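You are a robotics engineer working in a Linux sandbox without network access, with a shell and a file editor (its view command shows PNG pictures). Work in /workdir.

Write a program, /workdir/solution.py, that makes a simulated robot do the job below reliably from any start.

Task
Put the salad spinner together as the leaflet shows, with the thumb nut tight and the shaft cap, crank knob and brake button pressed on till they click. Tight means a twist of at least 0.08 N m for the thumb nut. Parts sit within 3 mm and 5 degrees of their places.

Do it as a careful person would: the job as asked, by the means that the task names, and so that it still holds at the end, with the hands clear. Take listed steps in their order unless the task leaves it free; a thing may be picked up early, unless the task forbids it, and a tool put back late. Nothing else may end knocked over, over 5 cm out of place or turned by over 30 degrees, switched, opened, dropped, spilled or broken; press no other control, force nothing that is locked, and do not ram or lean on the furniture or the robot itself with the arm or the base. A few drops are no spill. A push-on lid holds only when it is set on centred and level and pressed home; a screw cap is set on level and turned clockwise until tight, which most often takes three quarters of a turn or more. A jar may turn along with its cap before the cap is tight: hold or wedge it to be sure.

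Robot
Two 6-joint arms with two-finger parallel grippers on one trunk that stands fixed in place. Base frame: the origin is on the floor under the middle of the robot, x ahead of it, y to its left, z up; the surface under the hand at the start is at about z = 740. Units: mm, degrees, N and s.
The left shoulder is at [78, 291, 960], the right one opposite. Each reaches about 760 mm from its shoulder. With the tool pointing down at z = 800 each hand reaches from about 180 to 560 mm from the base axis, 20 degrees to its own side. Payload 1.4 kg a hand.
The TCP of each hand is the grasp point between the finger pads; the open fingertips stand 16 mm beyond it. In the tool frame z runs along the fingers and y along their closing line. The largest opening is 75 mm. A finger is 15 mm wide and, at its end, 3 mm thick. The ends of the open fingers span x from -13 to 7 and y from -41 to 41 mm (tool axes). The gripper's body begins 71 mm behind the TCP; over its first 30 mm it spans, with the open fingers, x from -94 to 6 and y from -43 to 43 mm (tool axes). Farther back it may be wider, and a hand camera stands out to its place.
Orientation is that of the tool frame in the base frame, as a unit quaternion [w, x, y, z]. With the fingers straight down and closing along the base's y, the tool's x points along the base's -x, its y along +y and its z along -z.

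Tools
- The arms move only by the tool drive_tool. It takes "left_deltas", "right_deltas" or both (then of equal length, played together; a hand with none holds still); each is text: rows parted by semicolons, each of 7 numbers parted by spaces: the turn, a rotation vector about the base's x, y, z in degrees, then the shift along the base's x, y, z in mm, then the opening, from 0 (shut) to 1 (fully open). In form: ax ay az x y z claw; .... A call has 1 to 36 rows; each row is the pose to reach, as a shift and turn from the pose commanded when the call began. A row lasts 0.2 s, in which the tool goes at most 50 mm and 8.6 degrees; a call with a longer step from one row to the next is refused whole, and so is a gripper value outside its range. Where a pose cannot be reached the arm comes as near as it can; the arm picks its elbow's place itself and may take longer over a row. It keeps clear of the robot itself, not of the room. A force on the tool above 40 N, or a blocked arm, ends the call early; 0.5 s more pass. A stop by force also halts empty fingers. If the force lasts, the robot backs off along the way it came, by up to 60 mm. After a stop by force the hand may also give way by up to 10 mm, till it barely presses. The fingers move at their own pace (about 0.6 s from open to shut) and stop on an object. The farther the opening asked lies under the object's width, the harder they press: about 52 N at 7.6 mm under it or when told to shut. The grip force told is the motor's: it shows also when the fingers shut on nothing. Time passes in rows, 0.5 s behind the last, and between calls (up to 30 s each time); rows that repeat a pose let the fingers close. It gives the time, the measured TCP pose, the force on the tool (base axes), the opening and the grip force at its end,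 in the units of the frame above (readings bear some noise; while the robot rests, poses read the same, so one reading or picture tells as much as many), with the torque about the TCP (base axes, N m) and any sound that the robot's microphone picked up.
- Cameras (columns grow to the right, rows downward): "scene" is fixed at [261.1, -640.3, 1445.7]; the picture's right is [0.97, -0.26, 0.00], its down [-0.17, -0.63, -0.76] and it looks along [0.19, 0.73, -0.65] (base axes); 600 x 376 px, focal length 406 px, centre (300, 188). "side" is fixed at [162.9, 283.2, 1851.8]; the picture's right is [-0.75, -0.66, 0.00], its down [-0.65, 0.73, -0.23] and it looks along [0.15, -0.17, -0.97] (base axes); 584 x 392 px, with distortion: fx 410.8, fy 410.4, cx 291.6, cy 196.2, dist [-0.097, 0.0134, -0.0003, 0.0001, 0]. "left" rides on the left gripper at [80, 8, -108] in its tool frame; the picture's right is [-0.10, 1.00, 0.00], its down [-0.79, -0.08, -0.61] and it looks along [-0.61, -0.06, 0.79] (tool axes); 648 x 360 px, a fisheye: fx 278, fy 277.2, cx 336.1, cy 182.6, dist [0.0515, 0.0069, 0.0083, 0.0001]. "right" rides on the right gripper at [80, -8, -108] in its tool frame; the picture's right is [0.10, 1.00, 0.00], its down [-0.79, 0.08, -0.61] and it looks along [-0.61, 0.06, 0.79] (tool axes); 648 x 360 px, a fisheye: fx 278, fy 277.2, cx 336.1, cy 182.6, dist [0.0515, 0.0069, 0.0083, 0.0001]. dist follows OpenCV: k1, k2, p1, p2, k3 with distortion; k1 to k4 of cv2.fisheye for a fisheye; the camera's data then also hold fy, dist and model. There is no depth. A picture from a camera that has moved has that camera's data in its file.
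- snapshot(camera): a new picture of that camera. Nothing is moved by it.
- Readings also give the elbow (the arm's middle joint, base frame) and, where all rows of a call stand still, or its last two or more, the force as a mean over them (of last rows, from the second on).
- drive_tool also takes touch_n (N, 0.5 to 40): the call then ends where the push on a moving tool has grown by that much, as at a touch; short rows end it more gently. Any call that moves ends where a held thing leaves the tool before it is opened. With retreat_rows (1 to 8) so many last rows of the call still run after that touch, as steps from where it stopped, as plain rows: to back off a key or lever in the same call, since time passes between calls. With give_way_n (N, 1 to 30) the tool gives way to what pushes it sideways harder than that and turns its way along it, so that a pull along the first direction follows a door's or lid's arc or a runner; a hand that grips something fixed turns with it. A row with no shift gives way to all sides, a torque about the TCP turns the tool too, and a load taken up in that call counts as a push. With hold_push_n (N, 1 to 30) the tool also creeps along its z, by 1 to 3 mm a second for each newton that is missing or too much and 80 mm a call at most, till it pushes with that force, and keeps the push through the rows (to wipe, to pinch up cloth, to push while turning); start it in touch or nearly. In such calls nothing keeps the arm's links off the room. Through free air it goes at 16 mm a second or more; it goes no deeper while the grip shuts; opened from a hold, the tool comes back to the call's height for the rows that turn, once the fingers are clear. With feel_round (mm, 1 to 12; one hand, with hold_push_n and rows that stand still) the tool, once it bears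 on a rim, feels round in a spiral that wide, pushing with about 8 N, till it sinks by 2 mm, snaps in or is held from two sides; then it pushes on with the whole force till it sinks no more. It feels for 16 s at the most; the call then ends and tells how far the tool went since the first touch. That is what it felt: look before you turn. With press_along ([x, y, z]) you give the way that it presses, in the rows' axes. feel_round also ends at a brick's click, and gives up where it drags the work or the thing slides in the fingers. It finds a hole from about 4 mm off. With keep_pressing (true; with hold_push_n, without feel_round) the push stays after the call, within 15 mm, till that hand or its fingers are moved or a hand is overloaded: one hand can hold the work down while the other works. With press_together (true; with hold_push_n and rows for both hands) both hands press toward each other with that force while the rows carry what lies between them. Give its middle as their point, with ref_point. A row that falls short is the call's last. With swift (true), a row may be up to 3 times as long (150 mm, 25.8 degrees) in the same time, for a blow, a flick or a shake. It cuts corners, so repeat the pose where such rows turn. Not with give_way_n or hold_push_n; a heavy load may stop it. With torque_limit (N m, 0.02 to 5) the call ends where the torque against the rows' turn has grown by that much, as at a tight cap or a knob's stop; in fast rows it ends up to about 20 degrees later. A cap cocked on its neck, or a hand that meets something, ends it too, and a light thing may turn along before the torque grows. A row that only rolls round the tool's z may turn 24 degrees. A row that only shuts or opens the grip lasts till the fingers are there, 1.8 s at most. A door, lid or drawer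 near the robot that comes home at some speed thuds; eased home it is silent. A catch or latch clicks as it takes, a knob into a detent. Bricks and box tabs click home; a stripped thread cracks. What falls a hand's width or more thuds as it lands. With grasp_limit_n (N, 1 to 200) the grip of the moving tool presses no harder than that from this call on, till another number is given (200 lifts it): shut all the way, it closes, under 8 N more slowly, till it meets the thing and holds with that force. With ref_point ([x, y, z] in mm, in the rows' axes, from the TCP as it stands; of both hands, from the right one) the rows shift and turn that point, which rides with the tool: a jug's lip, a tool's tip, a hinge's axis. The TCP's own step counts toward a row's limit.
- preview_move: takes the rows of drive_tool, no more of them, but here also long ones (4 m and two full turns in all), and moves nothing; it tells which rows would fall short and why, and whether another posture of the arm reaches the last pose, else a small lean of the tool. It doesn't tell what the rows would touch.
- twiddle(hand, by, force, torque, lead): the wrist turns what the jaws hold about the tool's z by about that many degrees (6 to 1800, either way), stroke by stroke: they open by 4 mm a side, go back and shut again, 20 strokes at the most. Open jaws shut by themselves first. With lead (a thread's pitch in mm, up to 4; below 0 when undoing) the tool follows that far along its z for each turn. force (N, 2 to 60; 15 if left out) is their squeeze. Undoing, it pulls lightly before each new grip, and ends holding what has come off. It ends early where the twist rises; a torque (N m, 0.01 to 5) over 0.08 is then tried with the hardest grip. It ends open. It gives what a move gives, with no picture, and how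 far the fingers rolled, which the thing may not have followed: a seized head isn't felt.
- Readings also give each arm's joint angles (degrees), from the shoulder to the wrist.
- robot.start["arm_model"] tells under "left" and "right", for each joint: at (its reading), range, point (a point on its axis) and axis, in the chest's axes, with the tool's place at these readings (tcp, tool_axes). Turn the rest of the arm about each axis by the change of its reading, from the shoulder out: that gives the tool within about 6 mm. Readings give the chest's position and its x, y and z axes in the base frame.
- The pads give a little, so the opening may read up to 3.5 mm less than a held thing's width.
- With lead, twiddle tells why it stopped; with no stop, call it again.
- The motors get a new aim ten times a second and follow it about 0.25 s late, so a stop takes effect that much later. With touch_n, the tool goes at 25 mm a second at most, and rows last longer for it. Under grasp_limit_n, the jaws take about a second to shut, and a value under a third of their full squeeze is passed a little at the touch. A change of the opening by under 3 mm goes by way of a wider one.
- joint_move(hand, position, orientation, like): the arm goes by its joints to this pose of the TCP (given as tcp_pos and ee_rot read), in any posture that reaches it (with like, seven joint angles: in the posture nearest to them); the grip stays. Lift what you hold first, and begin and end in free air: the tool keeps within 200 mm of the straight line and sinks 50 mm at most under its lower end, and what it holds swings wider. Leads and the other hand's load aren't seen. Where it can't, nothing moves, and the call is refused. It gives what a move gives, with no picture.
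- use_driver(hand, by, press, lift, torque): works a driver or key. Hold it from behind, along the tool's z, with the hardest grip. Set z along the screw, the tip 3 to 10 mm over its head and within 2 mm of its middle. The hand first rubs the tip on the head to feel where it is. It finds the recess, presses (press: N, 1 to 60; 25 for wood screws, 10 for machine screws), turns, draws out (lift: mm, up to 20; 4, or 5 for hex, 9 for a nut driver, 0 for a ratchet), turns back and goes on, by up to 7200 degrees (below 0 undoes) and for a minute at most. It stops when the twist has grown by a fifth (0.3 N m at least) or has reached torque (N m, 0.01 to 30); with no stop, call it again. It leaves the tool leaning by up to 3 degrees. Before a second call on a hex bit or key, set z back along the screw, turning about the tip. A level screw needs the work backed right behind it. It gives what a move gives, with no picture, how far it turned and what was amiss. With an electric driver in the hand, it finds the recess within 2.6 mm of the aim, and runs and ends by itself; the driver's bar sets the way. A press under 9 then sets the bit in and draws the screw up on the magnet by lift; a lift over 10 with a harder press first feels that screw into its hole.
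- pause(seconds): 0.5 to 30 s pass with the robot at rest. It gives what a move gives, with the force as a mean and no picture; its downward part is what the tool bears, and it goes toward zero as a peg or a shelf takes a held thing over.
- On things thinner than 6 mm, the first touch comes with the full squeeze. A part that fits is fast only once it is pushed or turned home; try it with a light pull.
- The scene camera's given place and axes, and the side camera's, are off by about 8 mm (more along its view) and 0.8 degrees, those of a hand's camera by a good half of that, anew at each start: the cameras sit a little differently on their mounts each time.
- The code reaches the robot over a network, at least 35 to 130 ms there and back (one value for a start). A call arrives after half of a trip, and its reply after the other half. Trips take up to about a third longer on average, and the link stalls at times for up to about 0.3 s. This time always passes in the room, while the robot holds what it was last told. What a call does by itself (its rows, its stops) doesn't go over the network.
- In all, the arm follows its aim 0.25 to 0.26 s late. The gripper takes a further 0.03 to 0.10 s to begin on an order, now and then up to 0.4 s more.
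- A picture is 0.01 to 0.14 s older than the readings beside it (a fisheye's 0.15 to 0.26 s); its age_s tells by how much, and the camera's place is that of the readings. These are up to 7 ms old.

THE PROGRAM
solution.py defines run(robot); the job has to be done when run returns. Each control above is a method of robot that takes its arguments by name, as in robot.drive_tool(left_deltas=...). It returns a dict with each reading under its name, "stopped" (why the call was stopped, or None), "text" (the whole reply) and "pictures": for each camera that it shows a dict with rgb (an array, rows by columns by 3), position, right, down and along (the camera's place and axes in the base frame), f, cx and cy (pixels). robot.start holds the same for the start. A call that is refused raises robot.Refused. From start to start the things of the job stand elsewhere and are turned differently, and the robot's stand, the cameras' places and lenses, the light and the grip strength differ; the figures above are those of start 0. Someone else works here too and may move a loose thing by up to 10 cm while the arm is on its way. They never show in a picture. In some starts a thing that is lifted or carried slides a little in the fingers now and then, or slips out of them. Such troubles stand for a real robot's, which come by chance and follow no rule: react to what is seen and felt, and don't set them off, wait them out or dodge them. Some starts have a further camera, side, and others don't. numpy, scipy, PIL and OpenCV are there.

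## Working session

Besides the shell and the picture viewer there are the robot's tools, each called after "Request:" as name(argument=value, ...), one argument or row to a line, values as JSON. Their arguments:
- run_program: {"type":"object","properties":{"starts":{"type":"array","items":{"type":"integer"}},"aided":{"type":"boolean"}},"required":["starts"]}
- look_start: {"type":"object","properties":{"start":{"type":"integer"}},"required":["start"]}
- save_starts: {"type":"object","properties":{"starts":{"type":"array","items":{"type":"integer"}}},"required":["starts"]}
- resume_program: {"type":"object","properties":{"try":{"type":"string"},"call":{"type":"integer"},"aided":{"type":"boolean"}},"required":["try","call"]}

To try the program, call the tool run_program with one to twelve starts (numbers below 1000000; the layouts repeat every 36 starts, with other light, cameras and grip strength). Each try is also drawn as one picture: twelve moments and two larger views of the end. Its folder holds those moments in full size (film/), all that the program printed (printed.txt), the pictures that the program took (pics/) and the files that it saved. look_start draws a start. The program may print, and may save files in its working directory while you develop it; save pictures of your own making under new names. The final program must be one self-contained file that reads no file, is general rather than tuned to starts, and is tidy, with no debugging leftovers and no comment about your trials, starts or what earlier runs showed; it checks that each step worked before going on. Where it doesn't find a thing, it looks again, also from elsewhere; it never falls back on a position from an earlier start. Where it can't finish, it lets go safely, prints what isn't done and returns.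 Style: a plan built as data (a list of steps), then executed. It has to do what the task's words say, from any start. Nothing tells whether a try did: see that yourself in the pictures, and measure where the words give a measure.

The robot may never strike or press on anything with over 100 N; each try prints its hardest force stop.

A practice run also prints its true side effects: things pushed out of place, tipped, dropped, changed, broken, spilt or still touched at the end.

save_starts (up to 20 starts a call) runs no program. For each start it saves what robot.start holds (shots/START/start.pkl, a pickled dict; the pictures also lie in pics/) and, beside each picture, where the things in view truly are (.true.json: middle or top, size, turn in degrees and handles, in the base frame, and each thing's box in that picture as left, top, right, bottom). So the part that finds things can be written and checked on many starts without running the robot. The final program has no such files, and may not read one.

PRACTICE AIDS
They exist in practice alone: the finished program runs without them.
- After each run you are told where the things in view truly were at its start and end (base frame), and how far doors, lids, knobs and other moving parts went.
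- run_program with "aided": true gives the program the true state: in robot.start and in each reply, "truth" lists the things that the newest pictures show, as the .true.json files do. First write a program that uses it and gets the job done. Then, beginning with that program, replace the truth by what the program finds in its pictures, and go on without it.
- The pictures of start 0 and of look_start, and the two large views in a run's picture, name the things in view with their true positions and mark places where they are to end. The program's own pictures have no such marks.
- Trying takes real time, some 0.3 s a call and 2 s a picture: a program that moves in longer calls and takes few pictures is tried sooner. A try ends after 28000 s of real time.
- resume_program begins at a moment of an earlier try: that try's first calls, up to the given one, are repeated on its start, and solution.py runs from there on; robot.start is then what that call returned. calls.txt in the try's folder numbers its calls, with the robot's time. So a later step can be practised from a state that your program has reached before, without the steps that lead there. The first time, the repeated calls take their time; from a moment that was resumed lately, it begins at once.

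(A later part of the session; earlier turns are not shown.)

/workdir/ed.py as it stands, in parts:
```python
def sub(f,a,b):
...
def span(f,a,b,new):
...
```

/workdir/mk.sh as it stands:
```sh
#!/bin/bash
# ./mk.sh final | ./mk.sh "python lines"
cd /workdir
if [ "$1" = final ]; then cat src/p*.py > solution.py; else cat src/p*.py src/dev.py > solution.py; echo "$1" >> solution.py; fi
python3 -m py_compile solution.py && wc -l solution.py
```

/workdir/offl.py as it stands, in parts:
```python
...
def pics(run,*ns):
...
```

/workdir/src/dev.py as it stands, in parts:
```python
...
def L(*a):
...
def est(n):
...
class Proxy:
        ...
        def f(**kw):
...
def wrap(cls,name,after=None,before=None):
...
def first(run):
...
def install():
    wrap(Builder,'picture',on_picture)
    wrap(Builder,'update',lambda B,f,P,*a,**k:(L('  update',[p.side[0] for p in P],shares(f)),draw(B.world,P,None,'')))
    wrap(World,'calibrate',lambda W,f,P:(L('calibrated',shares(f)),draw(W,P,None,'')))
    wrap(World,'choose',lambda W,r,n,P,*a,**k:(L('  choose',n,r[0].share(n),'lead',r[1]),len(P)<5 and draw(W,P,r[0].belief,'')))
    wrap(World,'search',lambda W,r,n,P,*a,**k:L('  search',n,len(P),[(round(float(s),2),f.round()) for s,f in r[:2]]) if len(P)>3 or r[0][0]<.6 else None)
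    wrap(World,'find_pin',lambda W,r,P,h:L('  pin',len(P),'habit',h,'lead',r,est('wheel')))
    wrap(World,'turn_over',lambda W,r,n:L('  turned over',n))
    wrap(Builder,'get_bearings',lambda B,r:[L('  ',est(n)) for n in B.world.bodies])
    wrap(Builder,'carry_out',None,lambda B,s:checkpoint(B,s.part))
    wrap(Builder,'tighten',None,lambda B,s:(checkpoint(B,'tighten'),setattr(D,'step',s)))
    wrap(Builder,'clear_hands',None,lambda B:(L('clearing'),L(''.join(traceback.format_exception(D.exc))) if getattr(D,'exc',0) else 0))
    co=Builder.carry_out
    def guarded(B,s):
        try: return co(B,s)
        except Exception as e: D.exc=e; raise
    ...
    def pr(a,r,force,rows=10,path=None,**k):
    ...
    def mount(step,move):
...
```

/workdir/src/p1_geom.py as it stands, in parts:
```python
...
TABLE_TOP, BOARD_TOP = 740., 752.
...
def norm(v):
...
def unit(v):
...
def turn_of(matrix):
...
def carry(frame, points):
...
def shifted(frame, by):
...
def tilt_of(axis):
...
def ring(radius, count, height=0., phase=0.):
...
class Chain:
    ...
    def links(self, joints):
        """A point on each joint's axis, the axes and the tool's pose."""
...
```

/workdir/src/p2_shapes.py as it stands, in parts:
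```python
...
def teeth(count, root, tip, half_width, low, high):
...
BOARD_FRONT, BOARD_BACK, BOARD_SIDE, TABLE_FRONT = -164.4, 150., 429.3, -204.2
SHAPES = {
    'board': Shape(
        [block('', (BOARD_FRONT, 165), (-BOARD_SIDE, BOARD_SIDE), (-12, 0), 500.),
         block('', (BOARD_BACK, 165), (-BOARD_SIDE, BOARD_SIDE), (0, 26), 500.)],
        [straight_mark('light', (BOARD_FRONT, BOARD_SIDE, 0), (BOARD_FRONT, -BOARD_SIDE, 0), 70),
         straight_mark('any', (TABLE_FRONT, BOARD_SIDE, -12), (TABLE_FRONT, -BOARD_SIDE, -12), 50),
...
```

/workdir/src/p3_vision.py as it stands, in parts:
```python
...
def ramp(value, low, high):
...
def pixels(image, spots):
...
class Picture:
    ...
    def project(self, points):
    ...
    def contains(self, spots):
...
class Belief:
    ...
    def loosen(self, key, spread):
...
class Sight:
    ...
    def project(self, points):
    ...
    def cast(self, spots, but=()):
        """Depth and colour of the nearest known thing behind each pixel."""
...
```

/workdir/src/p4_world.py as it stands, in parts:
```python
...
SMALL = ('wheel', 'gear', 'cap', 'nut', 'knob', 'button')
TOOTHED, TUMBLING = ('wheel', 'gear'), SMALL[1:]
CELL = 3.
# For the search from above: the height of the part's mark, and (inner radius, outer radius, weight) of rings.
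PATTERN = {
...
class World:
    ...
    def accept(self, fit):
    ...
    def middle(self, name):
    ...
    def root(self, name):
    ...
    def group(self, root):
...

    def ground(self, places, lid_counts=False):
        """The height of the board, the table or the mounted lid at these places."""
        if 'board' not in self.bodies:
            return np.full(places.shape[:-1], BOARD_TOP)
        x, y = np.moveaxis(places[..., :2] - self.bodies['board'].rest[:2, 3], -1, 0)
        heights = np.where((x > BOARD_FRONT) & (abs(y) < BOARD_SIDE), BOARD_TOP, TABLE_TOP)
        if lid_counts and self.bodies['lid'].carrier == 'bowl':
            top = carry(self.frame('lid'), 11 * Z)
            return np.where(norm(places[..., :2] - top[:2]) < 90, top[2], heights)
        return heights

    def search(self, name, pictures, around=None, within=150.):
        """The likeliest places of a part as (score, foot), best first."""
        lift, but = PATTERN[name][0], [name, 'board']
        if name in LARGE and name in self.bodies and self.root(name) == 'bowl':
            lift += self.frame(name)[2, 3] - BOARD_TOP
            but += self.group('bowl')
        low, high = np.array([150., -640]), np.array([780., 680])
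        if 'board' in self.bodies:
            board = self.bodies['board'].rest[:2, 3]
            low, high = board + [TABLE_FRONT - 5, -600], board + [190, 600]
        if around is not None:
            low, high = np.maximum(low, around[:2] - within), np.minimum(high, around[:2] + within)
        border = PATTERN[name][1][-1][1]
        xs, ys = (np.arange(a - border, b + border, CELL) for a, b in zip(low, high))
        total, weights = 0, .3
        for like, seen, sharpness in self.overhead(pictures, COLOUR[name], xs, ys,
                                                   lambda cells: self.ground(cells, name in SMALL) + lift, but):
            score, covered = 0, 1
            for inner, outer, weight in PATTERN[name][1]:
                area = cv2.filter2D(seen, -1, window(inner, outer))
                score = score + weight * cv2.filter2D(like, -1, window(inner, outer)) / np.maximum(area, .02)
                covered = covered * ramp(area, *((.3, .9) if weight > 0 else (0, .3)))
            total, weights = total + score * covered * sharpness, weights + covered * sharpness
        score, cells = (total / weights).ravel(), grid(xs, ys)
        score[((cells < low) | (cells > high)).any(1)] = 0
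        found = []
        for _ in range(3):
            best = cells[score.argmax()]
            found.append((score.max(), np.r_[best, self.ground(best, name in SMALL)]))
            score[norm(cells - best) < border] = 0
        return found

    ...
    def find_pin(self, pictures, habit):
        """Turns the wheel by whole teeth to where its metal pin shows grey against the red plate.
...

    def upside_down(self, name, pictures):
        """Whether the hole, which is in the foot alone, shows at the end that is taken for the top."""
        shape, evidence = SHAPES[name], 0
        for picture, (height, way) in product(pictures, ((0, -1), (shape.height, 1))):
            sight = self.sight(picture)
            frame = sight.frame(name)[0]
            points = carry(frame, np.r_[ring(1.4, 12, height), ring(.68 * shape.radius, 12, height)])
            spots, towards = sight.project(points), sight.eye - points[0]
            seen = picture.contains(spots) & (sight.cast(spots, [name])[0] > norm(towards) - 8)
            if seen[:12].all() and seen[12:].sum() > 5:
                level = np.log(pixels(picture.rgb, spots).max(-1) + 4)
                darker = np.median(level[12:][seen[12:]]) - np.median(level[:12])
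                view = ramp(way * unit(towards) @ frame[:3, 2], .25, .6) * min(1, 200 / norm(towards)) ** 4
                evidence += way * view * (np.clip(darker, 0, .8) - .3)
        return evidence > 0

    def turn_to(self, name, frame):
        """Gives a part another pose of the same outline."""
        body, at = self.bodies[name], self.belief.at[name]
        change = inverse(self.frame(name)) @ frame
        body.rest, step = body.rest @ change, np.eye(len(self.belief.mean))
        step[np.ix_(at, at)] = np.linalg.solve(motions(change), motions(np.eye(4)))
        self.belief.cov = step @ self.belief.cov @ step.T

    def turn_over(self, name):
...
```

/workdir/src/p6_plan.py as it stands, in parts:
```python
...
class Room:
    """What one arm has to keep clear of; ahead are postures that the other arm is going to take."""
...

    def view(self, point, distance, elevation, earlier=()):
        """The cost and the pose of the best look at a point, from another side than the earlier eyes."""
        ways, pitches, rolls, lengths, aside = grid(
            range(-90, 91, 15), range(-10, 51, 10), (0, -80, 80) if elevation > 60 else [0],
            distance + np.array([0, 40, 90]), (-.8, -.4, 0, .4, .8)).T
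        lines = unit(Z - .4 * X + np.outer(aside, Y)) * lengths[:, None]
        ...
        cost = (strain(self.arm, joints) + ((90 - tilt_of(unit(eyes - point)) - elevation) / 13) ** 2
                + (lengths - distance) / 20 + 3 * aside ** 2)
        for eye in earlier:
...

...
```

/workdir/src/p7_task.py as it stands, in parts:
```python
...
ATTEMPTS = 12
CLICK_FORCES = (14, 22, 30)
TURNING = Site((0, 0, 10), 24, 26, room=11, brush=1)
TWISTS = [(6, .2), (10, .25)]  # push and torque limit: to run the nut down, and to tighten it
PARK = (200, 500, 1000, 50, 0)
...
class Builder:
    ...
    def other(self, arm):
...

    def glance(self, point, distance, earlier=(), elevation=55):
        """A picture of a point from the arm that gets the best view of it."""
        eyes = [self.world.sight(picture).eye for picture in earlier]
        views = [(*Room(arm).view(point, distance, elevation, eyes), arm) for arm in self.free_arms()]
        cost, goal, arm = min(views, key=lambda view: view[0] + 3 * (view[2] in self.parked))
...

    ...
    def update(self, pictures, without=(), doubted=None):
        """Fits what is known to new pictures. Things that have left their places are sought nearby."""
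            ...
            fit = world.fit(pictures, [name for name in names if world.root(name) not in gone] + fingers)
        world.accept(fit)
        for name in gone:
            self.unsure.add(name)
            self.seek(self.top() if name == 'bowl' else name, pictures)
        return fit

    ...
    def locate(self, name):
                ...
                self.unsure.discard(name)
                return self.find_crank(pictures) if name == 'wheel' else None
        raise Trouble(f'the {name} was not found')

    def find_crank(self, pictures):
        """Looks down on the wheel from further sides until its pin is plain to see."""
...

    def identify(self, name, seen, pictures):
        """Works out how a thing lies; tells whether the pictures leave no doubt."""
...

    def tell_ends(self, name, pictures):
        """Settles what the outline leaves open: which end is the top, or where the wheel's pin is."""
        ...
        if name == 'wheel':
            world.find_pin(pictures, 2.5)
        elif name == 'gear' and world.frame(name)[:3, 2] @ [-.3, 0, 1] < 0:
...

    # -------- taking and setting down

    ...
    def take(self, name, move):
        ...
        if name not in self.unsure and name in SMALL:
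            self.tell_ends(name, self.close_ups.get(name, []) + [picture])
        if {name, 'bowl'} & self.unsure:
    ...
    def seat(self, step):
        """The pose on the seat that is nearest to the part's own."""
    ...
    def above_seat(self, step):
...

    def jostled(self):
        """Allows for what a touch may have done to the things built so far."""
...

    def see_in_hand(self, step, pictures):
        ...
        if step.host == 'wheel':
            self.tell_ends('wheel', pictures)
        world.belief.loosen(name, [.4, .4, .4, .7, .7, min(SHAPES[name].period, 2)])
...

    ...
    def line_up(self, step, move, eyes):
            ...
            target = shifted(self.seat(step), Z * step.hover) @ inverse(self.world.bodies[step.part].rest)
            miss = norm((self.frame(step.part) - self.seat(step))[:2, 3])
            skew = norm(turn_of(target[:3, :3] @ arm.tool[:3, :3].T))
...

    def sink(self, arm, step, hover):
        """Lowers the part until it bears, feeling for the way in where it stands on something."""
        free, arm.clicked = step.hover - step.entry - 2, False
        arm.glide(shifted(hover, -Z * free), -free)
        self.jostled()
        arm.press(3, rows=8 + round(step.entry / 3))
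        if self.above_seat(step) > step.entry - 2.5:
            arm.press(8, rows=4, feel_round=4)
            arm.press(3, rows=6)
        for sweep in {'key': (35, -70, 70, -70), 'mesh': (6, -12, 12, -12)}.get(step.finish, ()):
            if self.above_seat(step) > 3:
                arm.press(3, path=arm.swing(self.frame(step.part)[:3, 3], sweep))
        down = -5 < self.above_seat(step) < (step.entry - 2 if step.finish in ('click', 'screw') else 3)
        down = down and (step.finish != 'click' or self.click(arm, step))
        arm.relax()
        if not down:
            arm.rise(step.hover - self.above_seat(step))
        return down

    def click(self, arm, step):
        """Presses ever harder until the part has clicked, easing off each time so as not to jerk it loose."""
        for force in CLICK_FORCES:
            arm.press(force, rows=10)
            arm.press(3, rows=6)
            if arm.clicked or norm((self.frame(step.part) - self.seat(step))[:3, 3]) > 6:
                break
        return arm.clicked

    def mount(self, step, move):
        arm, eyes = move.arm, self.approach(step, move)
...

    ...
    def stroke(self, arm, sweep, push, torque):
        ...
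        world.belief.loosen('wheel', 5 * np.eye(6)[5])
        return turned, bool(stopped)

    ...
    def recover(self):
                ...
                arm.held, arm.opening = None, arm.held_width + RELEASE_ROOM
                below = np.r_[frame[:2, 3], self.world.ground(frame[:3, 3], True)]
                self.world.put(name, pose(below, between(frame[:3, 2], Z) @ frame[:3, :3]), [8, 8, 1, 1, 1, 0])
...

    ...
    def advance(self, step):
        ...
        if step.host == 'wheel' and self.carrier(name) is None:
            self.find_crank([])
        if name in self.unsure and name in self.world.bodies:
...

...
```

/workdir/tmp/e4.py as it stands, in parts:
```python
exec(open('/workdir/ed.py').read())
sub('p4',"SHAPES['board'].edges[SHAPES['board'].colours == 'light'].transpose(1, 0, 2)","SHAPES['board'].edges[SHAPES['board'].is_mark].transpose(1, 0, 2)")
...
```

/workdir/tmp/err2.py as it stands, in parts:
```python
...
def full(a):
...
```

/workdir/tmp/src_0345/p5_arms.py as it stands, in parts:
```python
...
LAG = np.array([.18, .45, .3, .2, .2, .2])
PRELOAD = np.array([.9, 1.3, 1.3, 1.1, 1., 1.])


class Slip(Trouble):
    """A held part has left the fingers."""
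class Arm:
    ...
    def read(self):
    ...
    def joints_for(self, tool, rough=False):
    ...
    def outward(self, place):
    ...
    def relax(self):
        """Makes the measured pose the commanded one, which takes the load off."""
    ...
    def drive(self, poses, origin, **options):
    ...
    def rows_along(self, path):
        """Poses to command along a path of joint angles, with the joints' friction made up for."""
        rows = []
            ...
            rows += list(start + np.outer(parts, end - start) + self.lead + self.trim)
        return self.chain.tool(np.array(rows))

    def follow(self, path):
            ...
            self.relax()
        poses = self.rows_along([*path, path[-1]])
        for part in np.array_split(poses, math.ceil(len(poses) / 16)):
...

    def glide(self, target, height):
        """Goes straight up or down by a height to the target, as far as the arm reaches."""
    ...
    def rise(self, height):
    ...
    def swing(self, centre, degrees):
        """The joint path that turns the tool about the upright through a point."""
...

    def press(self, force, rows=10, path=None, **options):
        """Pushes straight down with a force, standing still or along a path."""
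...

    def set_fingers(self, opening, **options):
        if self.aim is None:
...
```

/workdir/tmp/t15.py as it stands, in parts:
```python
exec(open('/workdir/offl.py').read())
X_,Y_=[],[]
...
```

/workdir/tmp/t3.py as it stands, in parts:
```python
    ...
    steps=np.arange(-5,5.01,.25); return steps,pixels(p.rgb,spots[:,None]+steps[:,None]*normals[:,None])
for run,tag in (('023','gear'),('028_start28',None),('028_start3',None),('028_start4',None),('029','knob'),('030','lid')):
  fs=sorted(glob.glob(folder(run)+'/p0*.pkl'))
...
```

```bash
cd /workdir && for r in 029 031 032; do grep -hE "in hand|press|TROUBLE" runs/$r*/log.txt | sed -e 's/|.*//' | cut -c1-150 | grep -v "turn off" | head -62; echo; done
```

```text
[39 130s]   in hand basket E[491.    9.6 894. ] y-23 t0.1 T[485, 11, 894] y-113 t0 miss [-5.4 -0.3 95.7] 
[43 144s]   in hand basket E[495.8  10.7 842.5] y-23 t0.7 T[491, 12, 842] y-113 t1 miss [-0.9  1.2 44.2] 
[46 157s]   press 3 {}  off [ 0.5  0.1 -0.3] F [-0.4, -0.1, 4.1] w 20.30 T[492, 11, 798] y-113 t0
[68 226s]   in hand disc E[493.9   8.6 880.9] y-98 t0.2 T[489, 11, 881] y111 t0 miss [-2.4 -1.1 30.8] 
[73 241s]   in hand disc E[495.6  10.2 878. ] y-98 t0.4 T[491, 12, 877] y111 t0 miss [-0.8  0.5 27.8] 
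[75 248s]   press 3 {}  off [-0.   0.3  0.6] F [-0.7, -0.7, 2.8] w 10.90 T[491, 12, 850] y111 t0
[97 304s]   in hand lid E[492.2   7.9 896.4] y-129 t1.3 T[488, 9, 896] y-127 t2 miss [-4.7 -2.2 35.9] 
[101 316s]   in hand lid E[498.3   7.  902.7] y-128 t0.5 T[492, 12, 902] y-127 t1 miss [ 1.3 -2.6 42.2] 
[103 320s]   in hand lid E[495.8  10.4 901.2] y-129 t0.4 T[492, 12, 900] y-128 t1 miss [-1.1  0.9 40.7] 
[109 343s]   press 3 {}  off [-0.   1.2  0.4] F [1.5, 1.1, 0.8] w 7.50 T[493, 12, 860] y-127 t0
[129 400s] TROUBLE the right arm did not get through
[131 402s] TROUBLE the right arm did not get through
[143 434s] TROUBLE the left arm did not get through
[151 456s] TROUBLE the right arm did not get through
[168 500s] TROUBLE the fingers missed the gear
[194 593s]   in hand gear E[497.9   9.3 899.8] y44 t9.6 T[493, 12, 898] y-154 t9 miss [ 1.  -1.1 40.8] 
[198 609s]   in hand gear E[498.6   8.4 886.7] y43 t1.1 T[494, 11, 886] y-154 t0 miss [ 1.1 -1.3 27.7] 
[205 645s]   press 3 {}  off [1.2 0.4 7.3] F [-2.4, -1.1, 3.7] w 27.80 T[494, 13, 866] y-154 t1
[275 893s]   in hand cap E[496.    9.1 900.8] y14 t0.8 T[490, 11, 900] y11 t1 miss [-2.6 -0.3 27.4] 
[278 903s]   in hand cap E[499.6  10.5 888.1] y14 t0.8 T[493, 13, 888] y11 t2 miss [ 1.   1.  14.7] 
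[281 920s]   press 3 {}  off [ 1.4 -1.4 -1.1] F [0.0, -0.1, 3.8] w 18.90 T[494, 11, 872] y11 t2
[282 933s]   press 14 {}  off [ 1.4 -0.8 -3. ] F [-0.6, 1.0, 11.9] w 18.90 T[494, 11, 871] y11 t3
[283 941s]   press 3 {}  off [ 1.5 -0.9 -2.6] F [-1.2, 1.3, 5.8] w 18.90 T[494, 11, 871] y11 t3
[311 1029s]   in hand wheel E[466.7 -27.7 900.5] y-0 t0.7 T[462, -25, 901] y-125 t1 miss [-2.4 -0.4 37.9] 
[318 1054s]   in hand wheel E[469.4 -27.6 901.5] y-7 t0.9 T[464, -25, 901] y-132 t2 miss [ 0.5 -0.5 38.8] 
[323 1088s]   press 3 {}  off [0.5 0.7 0.4] F [0.3, -0.9, 0.6] w 16.40 T[464, -24, 864] y-131 t3
[352 1185s]   in hand nut E[464.3 -25.  899.6] y28 t3.0 T[459, -23, 899] y74 t4 miss [-3.6  1.5 20. ] 
[359 1212s]   in hand nut E[468.  -28.  898.4] y28 t1.5 T[462, -25, 898] y74 t2 miss [-0.1 -1.4 18.7] 
[363 1233s]   press 3 {}  off [ 0.3 -1.4  6.1] F [0.6, 0.5, 3.5] w 23.20 T[464, -23, 886] y74 t0
[495 1995s]   in hand knob E[471.2   6.3 914. ] y-14 t2.0 T[467, 9, 913] y70 t1 miss [-0.3 -0.1 35.6] 
[502 2020s]   in hand knob E[472.9   6.8 900.8] y-14 t0.2 T[468, 10, 899] y70 t2 miss [ 0.9  0.  22.4] 
[507 2039s]   press 3 {}  off [ 1.4  0.7 -1.3] F [1.9, 1.3, 2.8] w 16.90 T[469, 10, 877] y70 t2
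[508 2049s]   press 14 {}  off [ 2.1  2.1 -3.3] F [-2.5, -2.0, 11.7] w 16.90 T[469, 11, 877] y70 t2
[509 2055s]   press 3 {}  off [ 3.2  1.1 -2.8] F [-5.8, -5.3, 5.3] w 16.90 T[470, 11, 877] y70 t2
[510 2064s]   press 22 {}  off [ 4.   3.  -4.6] F [-2.6, -1.7, 18.7] w 16.90 T[470, 11, 877] y70 t3
[511 2070s]   press 3 {}  off [ 3.8  3.  -3.5] F [-4.3, -1.9, 8.6] w 16.90 T[471, 12, 877] y70 t3
[512 2079s]   press 30 {}  off [ 5.2  4.5 -6.3] F [-4.1, -2.9, 23.6] w 16.90 T[471, 12, 876] y71 t3
[513 2087s]   press 3 {}  off [ 4.7  4.3 -4.4] F [-4.9, -2.7, 12.2] w 16.90 T[471, 13, 877] y71 t2
[517 2098s]   in hand knob E[473.8  10.  898.4] y-14 t5.7 T[470, 12, 897] y71 t2 miss [ 2.5  3.1 20.2] 
[517 2098s] TROUBLE the right arm does not reach
[550 2213s]   in hand knob E[471.3   7.8 914.7] y-14 t1.8 T[466, 10, 915] y84 t0 miss [-1.8 -0.1 36.6] 
[554 2225s]   in hand knob E[474.1   6.5 899.6] y-14 t0.9 T[469, 8, 900] y83 t1 miss [ 1.6 -1.2 21.5] 
[556 2231s]   in hand knob E[472.3   8.1 898.8] y-14 t0.6 T[467, 10, 899] y84 t1 miss [-0.5  0.2 20.8] 
[558 2240s]   press 3 {}  off [ 3.2  4.  -2.5] F [0.0, 0.2, 2.6] w 16.80 T[470, 13, 877] y84 t3
[559 2252s]   press 14 {}  off [ 6.7  6.4 -4.3] F [-5.5, -3.5, 14.2] w 16.80 T[473, 16, 877] y84 t4
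[560 2260s]   press 3 {}  off [ 6.3  7.8 -3.4] F [-3.1, -1.7, 6.2] w 16.80 T[473, 17, 877] y84 t4
[561 2272s]   press 22 {}  off [ 9.1 11.8 -6. ] F [-7.2, -5.2, 17.0] w 16.80 T[475, 20, 876] y85 t4
[562 2279s]   press 3 {}  off [ 9.3 12.4 -4.5] F [-5.1, -3.3, 9.2] w 16.80 T[475, 21, 877] y85 t4
[563 2294s]   press 30 {}  off [ 17.7  23.4 -16. ] F [-13.1, -7.9, 22.7] w 16.80 T[482, 33, 868] y86 t2
[564 2303s]   press 3 {}  off [ 15.8  22.7 -14.8] F [-5.4, -2.4, 9.9] w 16.80 T[480, 32, 867] y86 t1
[568 2318s]   in hand knob E[485.1  30.5 900.6] y-13 t6.0 T[480, 32, 900] y86 t1 miss [13.2 20.5 22.7] 
[576 2348s]   in hand knob E[473.8   9.4 899.5] y-13 t2.9 T[468, 11, 900] y86 t5 miss [ 0.3 -2.8 21.5] 
[583 2373s]   in hand knob E[472.7  13.2 899.7] y-13 t1.5 T[467, 14, 900] y86 t2 miss [-0.4  1.3 21.7] 
[586 2387s]   press 3 {}  off [ 4.9  4.6 -1. ] F [-0.6, 0.0, 2.1] w 16.80 T[472, 18, 877] y86 t2
[587 2401s]   press 14 {}  off [ 8.5  9.7 -3.9] F [-6.0, -4.8, 14.1] w 16.80 T[475, 22, 877] y87 t4
[588 2411s]   press 3 {}  off [ 9.8  9.1 -2.6] F [-3.8, -2.7, 4.3] w 16.80 T[475, 23, 877] y87 t4
[589 2427s]   press 22 {}  off [ 17.8  21.7 -15. ] F [-8.4, -5.1, 14.9] w 16.80 T[483, 35, 867] y88 t4
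[590 2436s]   press 3 {}  off [ 18.2  21.3 -13.8] F [-6.5, -3.2, 7.8] w 16.80 T[483, 35, 867] y88 t4
[591 2453s]   press 30 {}  off [ 34.   45.2 -14.3] F [-11.7, -6.4, 19.3] w 17.00 T[497, 57, 870] y91 t4
[592 2463s]   press 3 {}  off [ 30.5  40.7 -15.3] F [-3.2, 1.2, 8.8] w 17.00 T[494, 53, 866] y91 t2
[596 2478s]   in hand knob E[498.7  52.1 900.3] y-10 t1.6 T[494, 54, 900] y91 t2 miss [25.4 36.9 22.3] 
[596 2478s] TROUBLE the knob has turned in the hand

[41 127s]   in hand basket E[438.  160.3 890.4] y-38 t1.3 T[439, 161, 889] y-128 t1 miss [-4.1 -0.6 91.8] 
[44 137s]   in hand basket E[441.7 161.6 843.6] y-38 t0.1 T[442, 162, 842] y-128 t0 miss [ 0.4  0.6 45. ] 
[46 145s]   press 3 {}  off [-0.3 -0.4  0.3] F [0.5, 0.9, 2.2] w 19.90 T[442, 161, 798] y-128 t0
[69 208s]   in hand disc E[439.1 161.9 876.7] y-113 t0.2 T[440, 162, 876] y-155 t0 miss [-2.4  0.6 26.3] 
[73 220s]   in hand disc E[441.6 160.4 878.6] y-113 t0.1 T[442, 161, 878] y-155 t0 miss [ 0.2 -0.8 28.2] 
[75 229s]   press 3 {}  off [ 0.2 -1.3 -0. ] F [1.9, -1.1, 3.4] w 10.80 T[442, 160, 850] y-155 t0
[101 293s]   in hand lid E[441.2 164.3 895.3] y-98 t1.5 T[440, 165, 896] y-98 t1 miss [-2.5  3.4 34.6] 
[104 302s]   in hand lid E[442.1 162.  901.8] y-98 t0.1 T[441, 163, 902] y-98 t0 miss [-1.1  0.9 41. ] 
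[109 321s]   press 3 {}  off [ 0.5  0.1 -0.8] F [0.2, 0.0, 3.7] w 15.70 T[443, 162, 860] y-98 t0
[161 474s]   in hand gear E[444.2 159.2 895.4] y-78 t1.7 T[444, 160, 895] y-95 t1 miss [ 0.2 -2.  38.3] 
[164 484s]   in hand gear E[443.9 161.5 883.4] y-78 t1.0 T[444, 162, 883] y-94 t1 miss [ 0.1  0.2 26.3] 
[166 498s]   press 3 {}  off [-0.7 -1.6 -0.3] F [0.3, -0.9, 2.9] w 27.40 T[443, 161, 857] y-94 t2
[191 560s]   in hand cap E[444.6 163.5 898.2] y-61 t1.2 T[445, 163, 899] y115 t1 miss [ 1.4  1.6 26.7] 
[195 571s]   in hand cap E[443.9 162.6 888.3] y-61 t0.7 T[444, 162, 889] y115 t3 miss [ 0.4  0.5 16.7] 
[201 592s]   press 3 {}  off [ 1.1  0.9 -0.6] F [0.3, -1.8, 3.3] w 18.90 T[444, 162, 872] y115 t3
[202 603s]   press 14 {}  off [ 0.7  2.5 -2.3] F [0.6, -3.5, 13.8] w 18.90 T[444, 163, 871] y114 t1
[203 610s]   press 3 {}  off [ 0.6  2.4 -1.8] F [-0.4, -0.8, 6.3] w 18.90 T[444, 163, 871] y114 t1
[244 712s]   in hand wheel E[437.2 119.8 901.6] y-0 t1.2 T[436, 119, 902] y14 t0 miss [-0.4  2.6 38.1] 
[248 722s]   in hand wheel E[438.1 118.  903.2] y-2 t0.1 T[438, 117, 903] y12 t1 miss [ 0.8  0.8 39.8] 
[254 744s]   press 3 {}  off [ 0.2 -0.4 -1. ] F [0.4, -0.6, 3.5] w 17.00 T[437, 116, 863] y12 t1
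[282 809s]   in hand nut E[437.4 118.4 901.4] y45 t1.4 T[437, 117, 901] y28 t1 miss [ 0.3  1.8 21.2] 
[285 817s]   in hand nut E[437.8 118.3 896.4] y45 t0.0 T[437, 117, 896] y28 t3 miss [ 0.7  2.  16.2] 
[292 835s]   in hand nut E[437.6 116.5 898.5] y45 t1.1 T[437, 115, 899] y29 t3 miss [ 0.6  0.3 18.4] 
[296 847s]   press 3 {}  off [ 0.2 -0.2  5.4] F [2.8, 0.0, 3.9] w 22.90 T[437, 115, 886] y29 t1
[433 1424s]   in hand knob E[447.3 117.9 915.2] y49 t1.3 T[449, 117, 915] y162 t1 miss [-2.   0.  37.5] 
[437 1435s]   in hand knob E[449.9 118.6 898.7] y50 t0.5 T[451, 118, 899] y163 t1 miss [ 1.   0.9 21. ] 
[442 1451s]   press 3 {}  off [ 0.3  0.  -0.9] F [-0.9, -0.8, 3.6] w 17.00 T[450, 116, 877] y163 t1
[443 1460s]   press 14 {}  off [ 2.  -0.6 -1.6] F [-2.9, 1.9, 12.8] w 17.00 T[451, 116, 877] y162 t1
[444 1466s]   press 3 {}  off [ 2.  -0.4 -1.2] F [-3.3, 1.0, 5.4] w 17.00 T[451, 116, 877] y162 t1
[470 1534s] TROUBLE the hand does not get to the button
[506 1621s]   in hand button E[383.4 183.9 911.1] y46 t4.8 T[384, 184, 910] y67 t0 miss [-3.8  1.7 53.1] 
[512 1643s]   in hand button E[393.1 182.9 865.2] y46 t8.8 T[387, 184, 872] y68 t4 miss [5.3 0.9 7.2] 
[514 1650s]   in hand button E[387.5 182.4 873. ] y46 t0.5 T[379, 184, 880] y68 t12 miss [ 0.7  0.1 15. ] 
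[518 1673s]   press 3 {}  off [ 2.1 -0.1 -1.7] F [-0.6, 0.6, 3.9] w 25.00 T[380, 183, 863] y67 t13
[519 1688s]   press 14 {}  off [10.3 -1.5 -7.7] F [-2.4, -1.1, 11.7] w 25.10 T[387, 182, 857] y66 t1
[520 1698s]   press 3 {}  off [10.2 -1.9 -7.5] F [-2.9, 0.6, 5.9] w 25.10 T[388, 182, 857] y66 t1

[39 104s]   in hand basket E[624.5  59.6 885.1] y-23 t1.8 T[630, 65, 884] y-113 t2 miss [-12.1   3.6  86.6] 
[45 117s] TROUBLE the seat is not where it was
[52 135s] TROUBLE the basket has to be taken another way
[87 237s]   in hand basket E[631.3  60.4 891.5] y-23 t1.1 T[637, 63, 890] y-116 t1 miss [-5.3  1.  92.8] 
[93 254s] TROUBLE the seat is not where it was
[100 278s] TROUBLE the basket has to be taken another way
[160 417s]   in hand basket E[630.1  62.9 883. ] y-23 t2.0 T[634, 63, 881] y90 t2 miss [-8.3  1.3 84.4] 
[166 431s] TROUBLE the seat is not where it was
[173 450s] TROUBLE the basket has to be taken another way
[201 509s]   in hand basket E[630.6  64.6 886.5] y-23 t0.9 T[633, 64, 885] y92 t1 miss [-8.3  2.9 88.1] 
[206 520s] TROUBLE the seat is not where it was
[224 568s]   in hand basket E[631.3  60.6 885.5] y-23 t1.3 T[635, 60, 884] y93 t2 miss [-7.9 -0.9 87.1] 
[229 579s]   in hand basket E[639.1  63.1 841. ] y-23 t1.4 T[642, 63, 840] y93 t1 miss [-0.2  1.5 42.7] 
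[232 592s]   press 3 {}  off [ 0.5 -0.3  0.7] F [0.3, 0.6, 2.0] w 19.80 T[642, 61, 798] y93 t0
[255 655s]   in hand disc E[635.2  62.1 876.7] y-68 t0.4 T[639, 62, 876] y108 t0 miss [-3.6  0.5 26.6] 
[261 672s]   in hand disc E[638.7  61.7 879.2] y-68 t0.3 T[642, 61, 879] y108 t0 miss [-0.  -0.1 29. ] 
[263 682s]   press 3 {}  off [ 1.3 -1.2 -0.4] F [1.5, -0.3, 3.4] w 11.10 T[644, 61, 850] y109 t0
[283 739s] TROUBLE the seat is not where it was
[301 803s] TROUBLE the seat is not where it was
```

```bash
cd /workdir && grep -h "reply.*stopped" runs/031*/log.txt | cut -c1-260; grep -n "ground(" src/p*.py; cat ed.py; cp -r src tmp/src_0710; cat > tmp/e1.py <<'E'
exec(open('/workdir/ed.py').read())
# ---- ends
span('p4','    def upside_down(self','    def turn_to(self','''    def find_hole(self, name, pictures):
        """Turns a part over if the sharp ring of its hole, which is in the foot alone, shows at the wrong end.

        Returns how much speaks for the outcome.
        """
        radii = HOLE[name] + np.arange(-2.5, 3.1, .5)
        smooth = np.vander(radii, 3) @ np.linalg.pinv(np.vander(radii, 3))
        evidence = .4 * self.frame(name)[2, 2]
        for picture, (height, way) in product(pictures, ((0, -1), (SHAPES[name].height, 1))):
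            sight = self.sight(picture)
            frame = sight.frame(name)[0]
            spokes = carry(frame, np.concatenate([ring(radius, 24, height) for radius in radii]))
            spots, away = sight.project(spokes), norm(spokes - sight.eye)
            seen = (picture.contains(spots) & (sight.cast(spots, [name])[0] > away - 1)).reshape(-1, 24).all(0)
            if seen.sum() >= 7:
                logs = np.log(pixels(picture.rgb, spots) + 12).reshape(-1, 24, 3)[:, seen]
                rough = np.median(np.sqrt(((logs - np.tensordot(smooth, logs, 1)) ** 2).mean((0, 2))))
                view = ramp(way * unit(sight.eye - spokes[0]) @ frame[:3, 2], .3, .55) * min(1, 200 / away[0]) ** 4
                evidence -= way * view * np.clip(np.log(rough / .015 + 1e-3), -1, 1)
        if evidence < 0:
            self.turn_over(name)
        return abs(evidence)

''')
sub('p4',"CELL = 3.\n","HOLE = {'cap': 3.3, 'nut': 3.3, 'knob': 3.3, 'button': 6.3}\nCELL = 3.\n")
span('p4','    def ground(self','    def search(self','''    def ground(self, places, part=None):
        """The height of the board or the table at these places, or of what is built where a small part may lie."""
        if 'board' not in self.bodies:
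            return np.full(places.shape[:-1], BOARD_TOP)
        x, y = np.moveaxis(places[..., :2] - self.bodies['board'].rest[:2, 3], -1, 0)
        heights = np.where((x > BOARD_FRONT) & (abs(y) < BOARD_SIDE), BOARD_TOP, TABLE_TOP)
        for plate in ('lid', 'wheel') if part in SMALL else ():
            if plate != part and plate in self.group('bowl'):
                top = carry(self.frame(plate), 11 * Z)
                heights = np.where(norm(places[..., :2] - top[:2]) < SHAPES[plate].radius - 3, top[2], heights)
        return heights

''')
sub('p4',"self.ground(cells, name in SMALL)","self.ground(cells, name)")
sub('p4',"self.ground(best, name in SMALL)","self.ground(best, name)")
sub('p7',"self.world.ground(frame[:3, 3], True)","self.world.ground(frame[:3, 3], name)")
sub('p7',"return self.find_crank(pictures) if name == 'wheel' else None","return self.make_sure(name, pictures)")
span('p7','    def find_crank(self','    def identify(self','''    def make_sure(self, name, pictures):
        """Looks from further sides until the wheel's pin, or which end of a part has the hole, is plain to see."""
        world = self.world
        while world.root(name) not in self.unsure and not self.tell_ends(name, pictures) and len(pictures) < 5:
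            axis = world.frame(name)[:3, 2]
            elevation = 75 if abs(axis[2]) > .5 else 40
            pictures = self.close_ups[name] = pictures + [self.glance(world.middle(name), 165, pictures, elevation, axis)]
            world.belief.loosen(name, 5 * np.eye(6)[5] * (name == 'wheel'))
            self.update(pictures[-1:])

''')
sub('p7',"""        world.accept(fit)
        self.tell_ends(name, pictures)
        return True
""","""        world.accept(fit)
        return True
""")
span('p7','    def tell_ends(self','    # -------- taking and','''    def tell_ends(self, name, pictures, habit=0):
        """Settles what the outline leaves open: the wheel's turn, or which end is the top. Tells whether it is plain."""
        world = self.world
        if name == 'wheel':
            return world.find_pin(pictures, habit) >= 3.5
        if name == 'gear' and world.frame(name)[:3, 2] @ [-.3, 0, 1] < 0:
            world.turn_over(name)
        return name not in HOLE or world.find_hole(name, pictures) >= .8

''')
sub('p7',"self.tell_ends(name, self.close_ups.get(name, []) + [picture])","self.tell_ends(name, self.close_ups.get(name, []) + [picture], 2.5)")
sub('p7',"self.tell_ends('wheel', pictures)","world.find_pin(pictures, 2.5)")
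sub('p7',"self.find_crank([])","self.make_sure('wheel', [])")
sub('p7',"def glance(self, point, distance, earlier=(), elevation=55):","def glance(self, point, distance, earlier=(), elevation=55, along=0 * Z):")
sub('p7',"Room(arm).view(point, distance, elevation, eyes), arm)","Room(arm).view(point, distance, elevation, eyes, along), arm)")
sub('p6',"def view(self, point, distance, elevation, earlier=()):","def view(self, point, distance, elevation, earlier, along=0 * Z):")
sub('p6',"+ (lengths - distance) / 20 + 3 * aside ** 2)","+ (lengths - distance) / 20 + 3 * aside ** 2 - 12 * abs(unit(eyes - point) @ (along * [1, 1, 0])))")
# ---- pressing
sub('p5',"PRELOAD = np.array([.9, 1.3, 1.3, 1.1, 1., 1.])\n","""PRELOAD = np.array([.9, 1.3, 1.3, 1.1, 1., 1.])
STIFFNESS = np.array([80., 80, 80, 10, 10, 10])  # N m a radian
MOST_BEND = 7.2  # degrees; with a joint much farther from its command, the arm counts as blocked
""")
sub('p5','"""Poses to command along a path of joint angles, with','"""Joint angles to command along a path, with')
sub('p5',"return self.chain.tool(np.array(rows))","return np.array(rows)")
sub('p5',"poses = self.rows_along([*path, path[-1]])","poses = self.chain.tool(self.rows_along([*path, path[-1]]))")
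span('p5','    def press(self','    def set_fingers(self','''    def bends(self, joints, force):
        """How far the soft joints yield under a push straight down. Where that is too far, the push leans outward."""
        points, axes, tool = self.chain.links(joints)
        yields = np.degrees(np.cross(axes, carry(tool, [12 * Z]) - points) * force / 1000 / STIFFNESS[:, None])
        down, out = -yields[..., 2], (yields * unit((points[..., 3:4, :] - self.chain.base) * [1, 1, 0])).sum(-1)
        bends = down + out * np.clip((MOST_BEND - down[..., 3:4]) / out[..., 3:4], 0, .55)
        return bends * np.minimum(1, MOST_BEND / abs(bends).max(-1, keepdims=True))

    def bear_down(self, force, shares):
        """Pushes on what the hand bears on, with one share of a force after the other."""
        if self.aim is None:
            self.relax()
        joints = self.chain.joints(self.aim)
        poses = self.chain.tool(joints + np.outer(shares, self.bends(joints, force)))
        self.aim = None if self.drive(poses, self.aim)['stopped'] else poses[-1]

    def press(self, force, rows=10, path=None, **options):
        """Creeps down until it pushes with a force, standing still or along a path. A firm push is built up first."""
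        lower = self.chain.tool(self.joints_for(shifted(self.tool, -5 * Z)))
        down, start = unit((lower - self.read)[:3, 3]), self.joints + self.lead + self.trim
        course = np.array([start, *([start] * rows if path is None else self.rows_along(path))])
        if force > 4:
            self.bear_down(force, (.35, .7, 1))
            course += self.bends(course, force)
        poses = self.chain.tool(course)
        return self.drive(poses[1:], poses[0], hold_push_n=force, press_along=down.tolist(), **options)

''')
sub('p7',"CLICK_FORCES = (14, 22, 30)\n","CLICK_FORCES, CLICK_SHARES = (14, 19, 26), (.2, .4, .6, .8, 1, 1, 1, 1, .75, .5, .3, .15, .06)\n")
sub('p7',"TWISTS = [(6, .2), (10, .25)]","TWISTS = [(6, .2), (9, .25)]")
span('p7','    def sink(self','    def mount(self','''    def sink(self, arm, step, hover):
        """Lowers the part until it bears, turning it to and fro where it stands on a key or on teeth."""
        free, arm.clicked = step.hover - step.entry - 2, False
        arm.glide(shifted(hover, -Z * free), -free)
        self.jostled()
        arm.press(3, rows=8 + round(step.entry / 3))
        for sweep in {'key': (35, -70, 70, -70), 'mesh': (6, -12, 12, -12)}.get(step.finish, ()):
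            if self.above_seat(step) > 3 and self.beside_seat(step) < 5:
                arm.press(3, path=arm.swing(self.frame(step.part)[:3, 3], sweep))
        highest = step.entry - 2 if step.finish in ('click', 'screw') else 3
        down = -5 < self.above_seat(step) < highest and self.beside_seat(step) < 5
        arm.relax()
        down = down and (step.finish != 'click' or self.click(arm, step))
        if not down:
            arm.rise(step.hover - self.above_seat(step))
        return down

    def click(self, arm, step):
        """Presses ever harder until the part has clicked."""
        for force in CLICK_FORCES:
            arm.bear_down(force, CLICK_SHARES)
            if arm.clicked or self.beside_seat(step) > 5:
                break
        return arm.clicked

''')
sub('p7',"    def jostled(self):","""    def beside_seat(self, step):
        return norm((self.frame(step.part) - self.seat(step))[:2, 3])

    def jostled(self):""")
sub('p7',"miss = norm((self.frame(step.part) - self.seat(step))[:2, 3])","miss = self.beside_seat(step)")
sub('p7',"return turned, bool(stopped)","return turned, bool(stopped) and 'blocked' not in stopped")
sub('dev',"    wrap(World,'turn_over'","    wrap(World,'find_hole',lambda W,r,n,P:L('  hole',n,len(P),r,'axis',np.array2string(W.frame(n)[:3,2],precision=2)))\n    wrap(Arm,'bear_down',lambda a,r,f,s:len(s)>4 and pr(a,a.readings,f,ff=1))\n    wrap(World,'turn_over'")
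E
python3 tmp/e1.py && ./mk.sh final && grep -n "find_crank\|upside_down" src/p*.py src/dev.py dry.py
```

```text
[389 1311s]   reply ['stopped in row 6 (left hand): the torque grew by the amount asked; the commanded pose is now the measured one']
[395 1328s]   reply ['stopped in row 3 (left hand): the torque grew by the amount asked; the commanded pose is now the measured one']
src/p4_world.py:127:    def ground(self, places, lid_counts=False):
src/p4_world.py:154:                                                   lambda cells: self.ground(cells, name in SMALL) + lift, but):
src/p4_world.py:166:            found.append((score.max(), np.r_[best, self.ground(best, name in SMALL)]))
src/p4_world.py:291:        levels = self.ground(foot + around) if foot[2] < 800 else foot[2:]
src/p7_task.py:564:                below = np.r_[frame[:2, 3], self.world.ground(frame[:3, 3], True)]
def sub(f,a,b):
    f='/workdir/src/'+f; import glob; f=glob.glob(f+'*')[0]
    s=open(f).read(); assert s.count(a)==1,(f,s.count(a),a); open(f,'w').write(s.replace(a,b))
def span(f,a,b,new):
    f='/workdir/src/'+f; import glob; f=glob.glob(f+'*')[0]
    s=open(f).read(); assert s.count(a)==1,(f,s.count(a),a); i=s.index(a); j=s.index(b,i+len(a)) if b else len(s); open(f,'w').write(s[:i]+new+s[j:])
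2191 solution.py
```

```bash
cd /workdir && cat > tmp/t16.py <<'E'
exec(open('/workdir/offl.py').read())
install()
for run,name,sets in (('033','nut',[(247,250),(258,261),(267,270),(286,289),(310,313),(329,332)]),('033','cap',[(158,161)]),('028_start28','button',[(26,28)]),('029','cap',[]),):
  for ns in sets:
    try: B,P=pics(run,*ns)
    except Exception as e: print(ns,e); continue
    print(ns); ok=B.identify(name,name,P); print(ok,B.tell_ends(name,P),est(name))
for ns in ((376,),(383,),(385,),(392,),(406,),(383,392)):
    B,P=pics('033',*ns); W=B.world
    print(ns,[(round(float(s),2),f.round()) for s,f in W.search('nut',P,W.middle('nut'))])
print(B.identify('nut','nut',P),B.tell_ends('nut',P),est('nut'))
a=B.arms[0]
for q in ([23,60,45,34,95,4],[28,64,39,23,93,7],[10,20,100,60,90,0],[10,30,100,45,130,40]):
    q=np.array(q,float); print(q,'pitch',tilt_of(-a.chain.tool(q)[:3,2]).round(),[a.bends(q,f) for f in (6,14,19,26)])
    P=a.chain.tool(q+np.outer((0,)+CLICK_SHARES,a.bends(q,26))); print(norm(np.diff(P[:,:3,3],axis=0)).max(),norm(turn_of(P[1:,:3,:3]@np.swapaxes(P[:-1,:3,:3],1,2))).max())
print(a.bends(np.array([[23,60,45,34,95,4],[10,20,100,60,90,0.]]),6))
E
python3 tmp/t16.py; rm -f o0*.jpg
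```

```text
(247, 250)
[247 1s]   choose nut 0.70 lead 0.22
[247 1s]   turned over nut
[247 1s]   hole nut 2 0.98 axis [ 0.   -1.   -0.06]
True True nut E[ 517.9 -381.9  753.7] y90 t93.6 T[521, -378, 752] y179 t88
(258, 261)
[258 2s]   choose nut 0.68 lead 0.23
[258 2s]   turned over nut
[258 2s]   hole nut 2 0.98 axis [-0.02 -1.   -0.04]
True True nut E[ 518.3 -381.9  753.7] y90 t92.2 T[521, -378, 752] y179 t88
(267, 270)
[267 4s]   choose nut 0.71 lead 0.25
[267 4s]   turned over nut
[267 4s]   hole nut 2 0.99 axis [ 0.02 -1.   -0.02]
True True nut E[ 518.  -382.7  753.1] y91 t91.2 T[521, -378, 752] y179 t88
(286, 289)
[286 4s]   choose nut 0.80 lead 0.33
[286 4s]   turned over nut
[286 4s]   hole nut 2 1.60 axis [ 0.  0. -1.]
True True nut E[ 460.6 -100.7  760. ] y-0 t179.8 T[465, -97, 760] y100 t180
(310, 313)
[310 5s]   choose nut 0.79 lead 0.32
[310 5s]   hole nut 2 0.17 axis [ 0.13  0.99 -0.01]
True False nut E[458.3 141.5 763.4] y-94 t90.5 T[464, 145, 764] y-7 t90
(329, 332)
[329 6s]   choose nut 0.79 lead 0.38
[329 6s]   turned over nut
[329 6s]   hole nut 2 0.93 axis [ 0.   -0.01 -1.  ]
True True nut E[455.8 143.2 759.9] y0 t179.6 T[461, 146, 760] y168 t180
(158, 161)
[158 7s]   choose cap 0.82 lead 0.42
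[158 7s]   hole cap 2 2.21 axis [-0.01  0.    1.  ]
True True cap E[518.1 180.1 759.9] y0 t0.4 T[523, 184, 760] y119 t0
(26, 28)
[26 7s]   choose button 0.76 lead 0.23
[26 7s]   turned over button
[26 7s]   hole button 2 1.60 axis [-0.  0. -1.]
True True button E[340.7  71.1 747.7] y0 t179.8 T[343, 64, 747] y64 t180
(376,) [(0.62, array([717.,  24., 850.])), (0.44, array([579.,  36., 850.])), (0.42, array([690.,  30., 862.]))]
[383 7s]   search nut 1 [(0.5, array([720.,  78., 850.])), (0.07, array([672.,  36., 862.]))]
(383,) [(0.5, array([720.,  78., 850.])), (0.07, array([672.,  36., 862.])), (0.05, array([627.,  42., 850.]))]
(385,) [(0.66, array([725.,  65., 850.])), (0.11, array([578.,  17., 850.])), (0.08, array([626.,  47., 850.]))]
[392 8s]   search nut 1 [(0.59, array([686.,  32., 862.])), (0.46, array([710.,  11., 850.]))]
(392,) [(0.59, array([686.,  32., 862.])), (0.46, array([710.,  11., 850.])), (0.42, array([581.,  38., 850.]))]
[406 8s]   search nut 1 [(0.5, array([617.,  44., 850.])), (0.42, array([611., 119., 850.]))]
(406,) [(0.5, array([617.,  44., 850.])), (0.42, array([611., 119., 850.])), (0.42, array([686.,  35., 862.]))]
[383 8s]   search nut 2 [(0.59, array([686.,  32., 862.])), (0.25, array([713.,   8., 850.]))]
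(383, 392) [(0.59, array([686.,  32., 862.])), (0.25, array([713.,   8., 850.])), (0.23, array([725.,  80., 850.]))]
[383 8s]   search nut 2 [(0.56, array([685.,  31., 862.])), (0.23, array([730.,  76., 752.]))]
[383 8s]   choose nut 0.70 lead 0.30
[383 9s]   hole nut 2 0.30 axis [-0. -0.  1.]
True False nut E[680.8  33.3 869.5] y-0 t0.1 T[685, 36, 869] y145 t180
[23. 60. 45. 34. 95.  4.] pitch 41.0 [array([ 0. ,  2.6,  1.7,  4.5, -0.3,  0. ]), array([ 0. ,  6. ,  3.4,  7.2, -0.9,  0.1]), array([ 0. ,  7.2,  3.9,  6.5, -1.2,  0.2]), array([ 0.1,  7.2,  3.7,  4.8, -1.3,  0.3])]
28.892408085013905 3.9435285520710806
[28. 64. 39. 23. 93.  7.] pitch 54.0 [array([ 0. ,  2.9,  1.9,  6.1, -0.1, -0.1]), array([ 0. ,  6.4,  3.4,  7.2, -0.3, -0. ]), array([ 0. ,  7.2,  3.8,  7.1, -0.4, -0. ]), array([ 0. ,  7.2,  3.8,  7.1, -0.4, -0. ])]
33.343950007071385 4.509208988186074
[ 10.  20. 100.  60.  90.   0.] pitch 0.0 [array([ 0. ,  1.2,  0.9, -1.5, -0. ,  0. ]), array([ 0. ,  2.9,  2. , -3.5, -0. ,  0. ]), array([ 0. ,  3.9,  2.7, -4.8, -0. ,  0. ]), array([ 0. ,  5.4,  3.7, -6.6, -0. ,  0. ])]
11.175698103262114 0.6269412784398941
[ 10.  30. 100.  45. 130.  40.] pitch 40.0 [array([ 0. ,  1.5,  0.9, -0.5, -3.2,  0.7]), array([ 0. ,  3.3,  2.1, -1.1, -7.2,  1.5]), array([ 0. ,  3.3,  2.1, -1.1, -7.2,  1.5]), array([ 0. ,  3.3,  2.1, -1.1, -7.2,  1.5])]
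11.072690277536566 2.0279478265690365
[[ 0.   2.6  1.7  4.5 -0.3  0. ]
 [ 0.   1.2  0.9 -1.5 -0.   0. ]]
```

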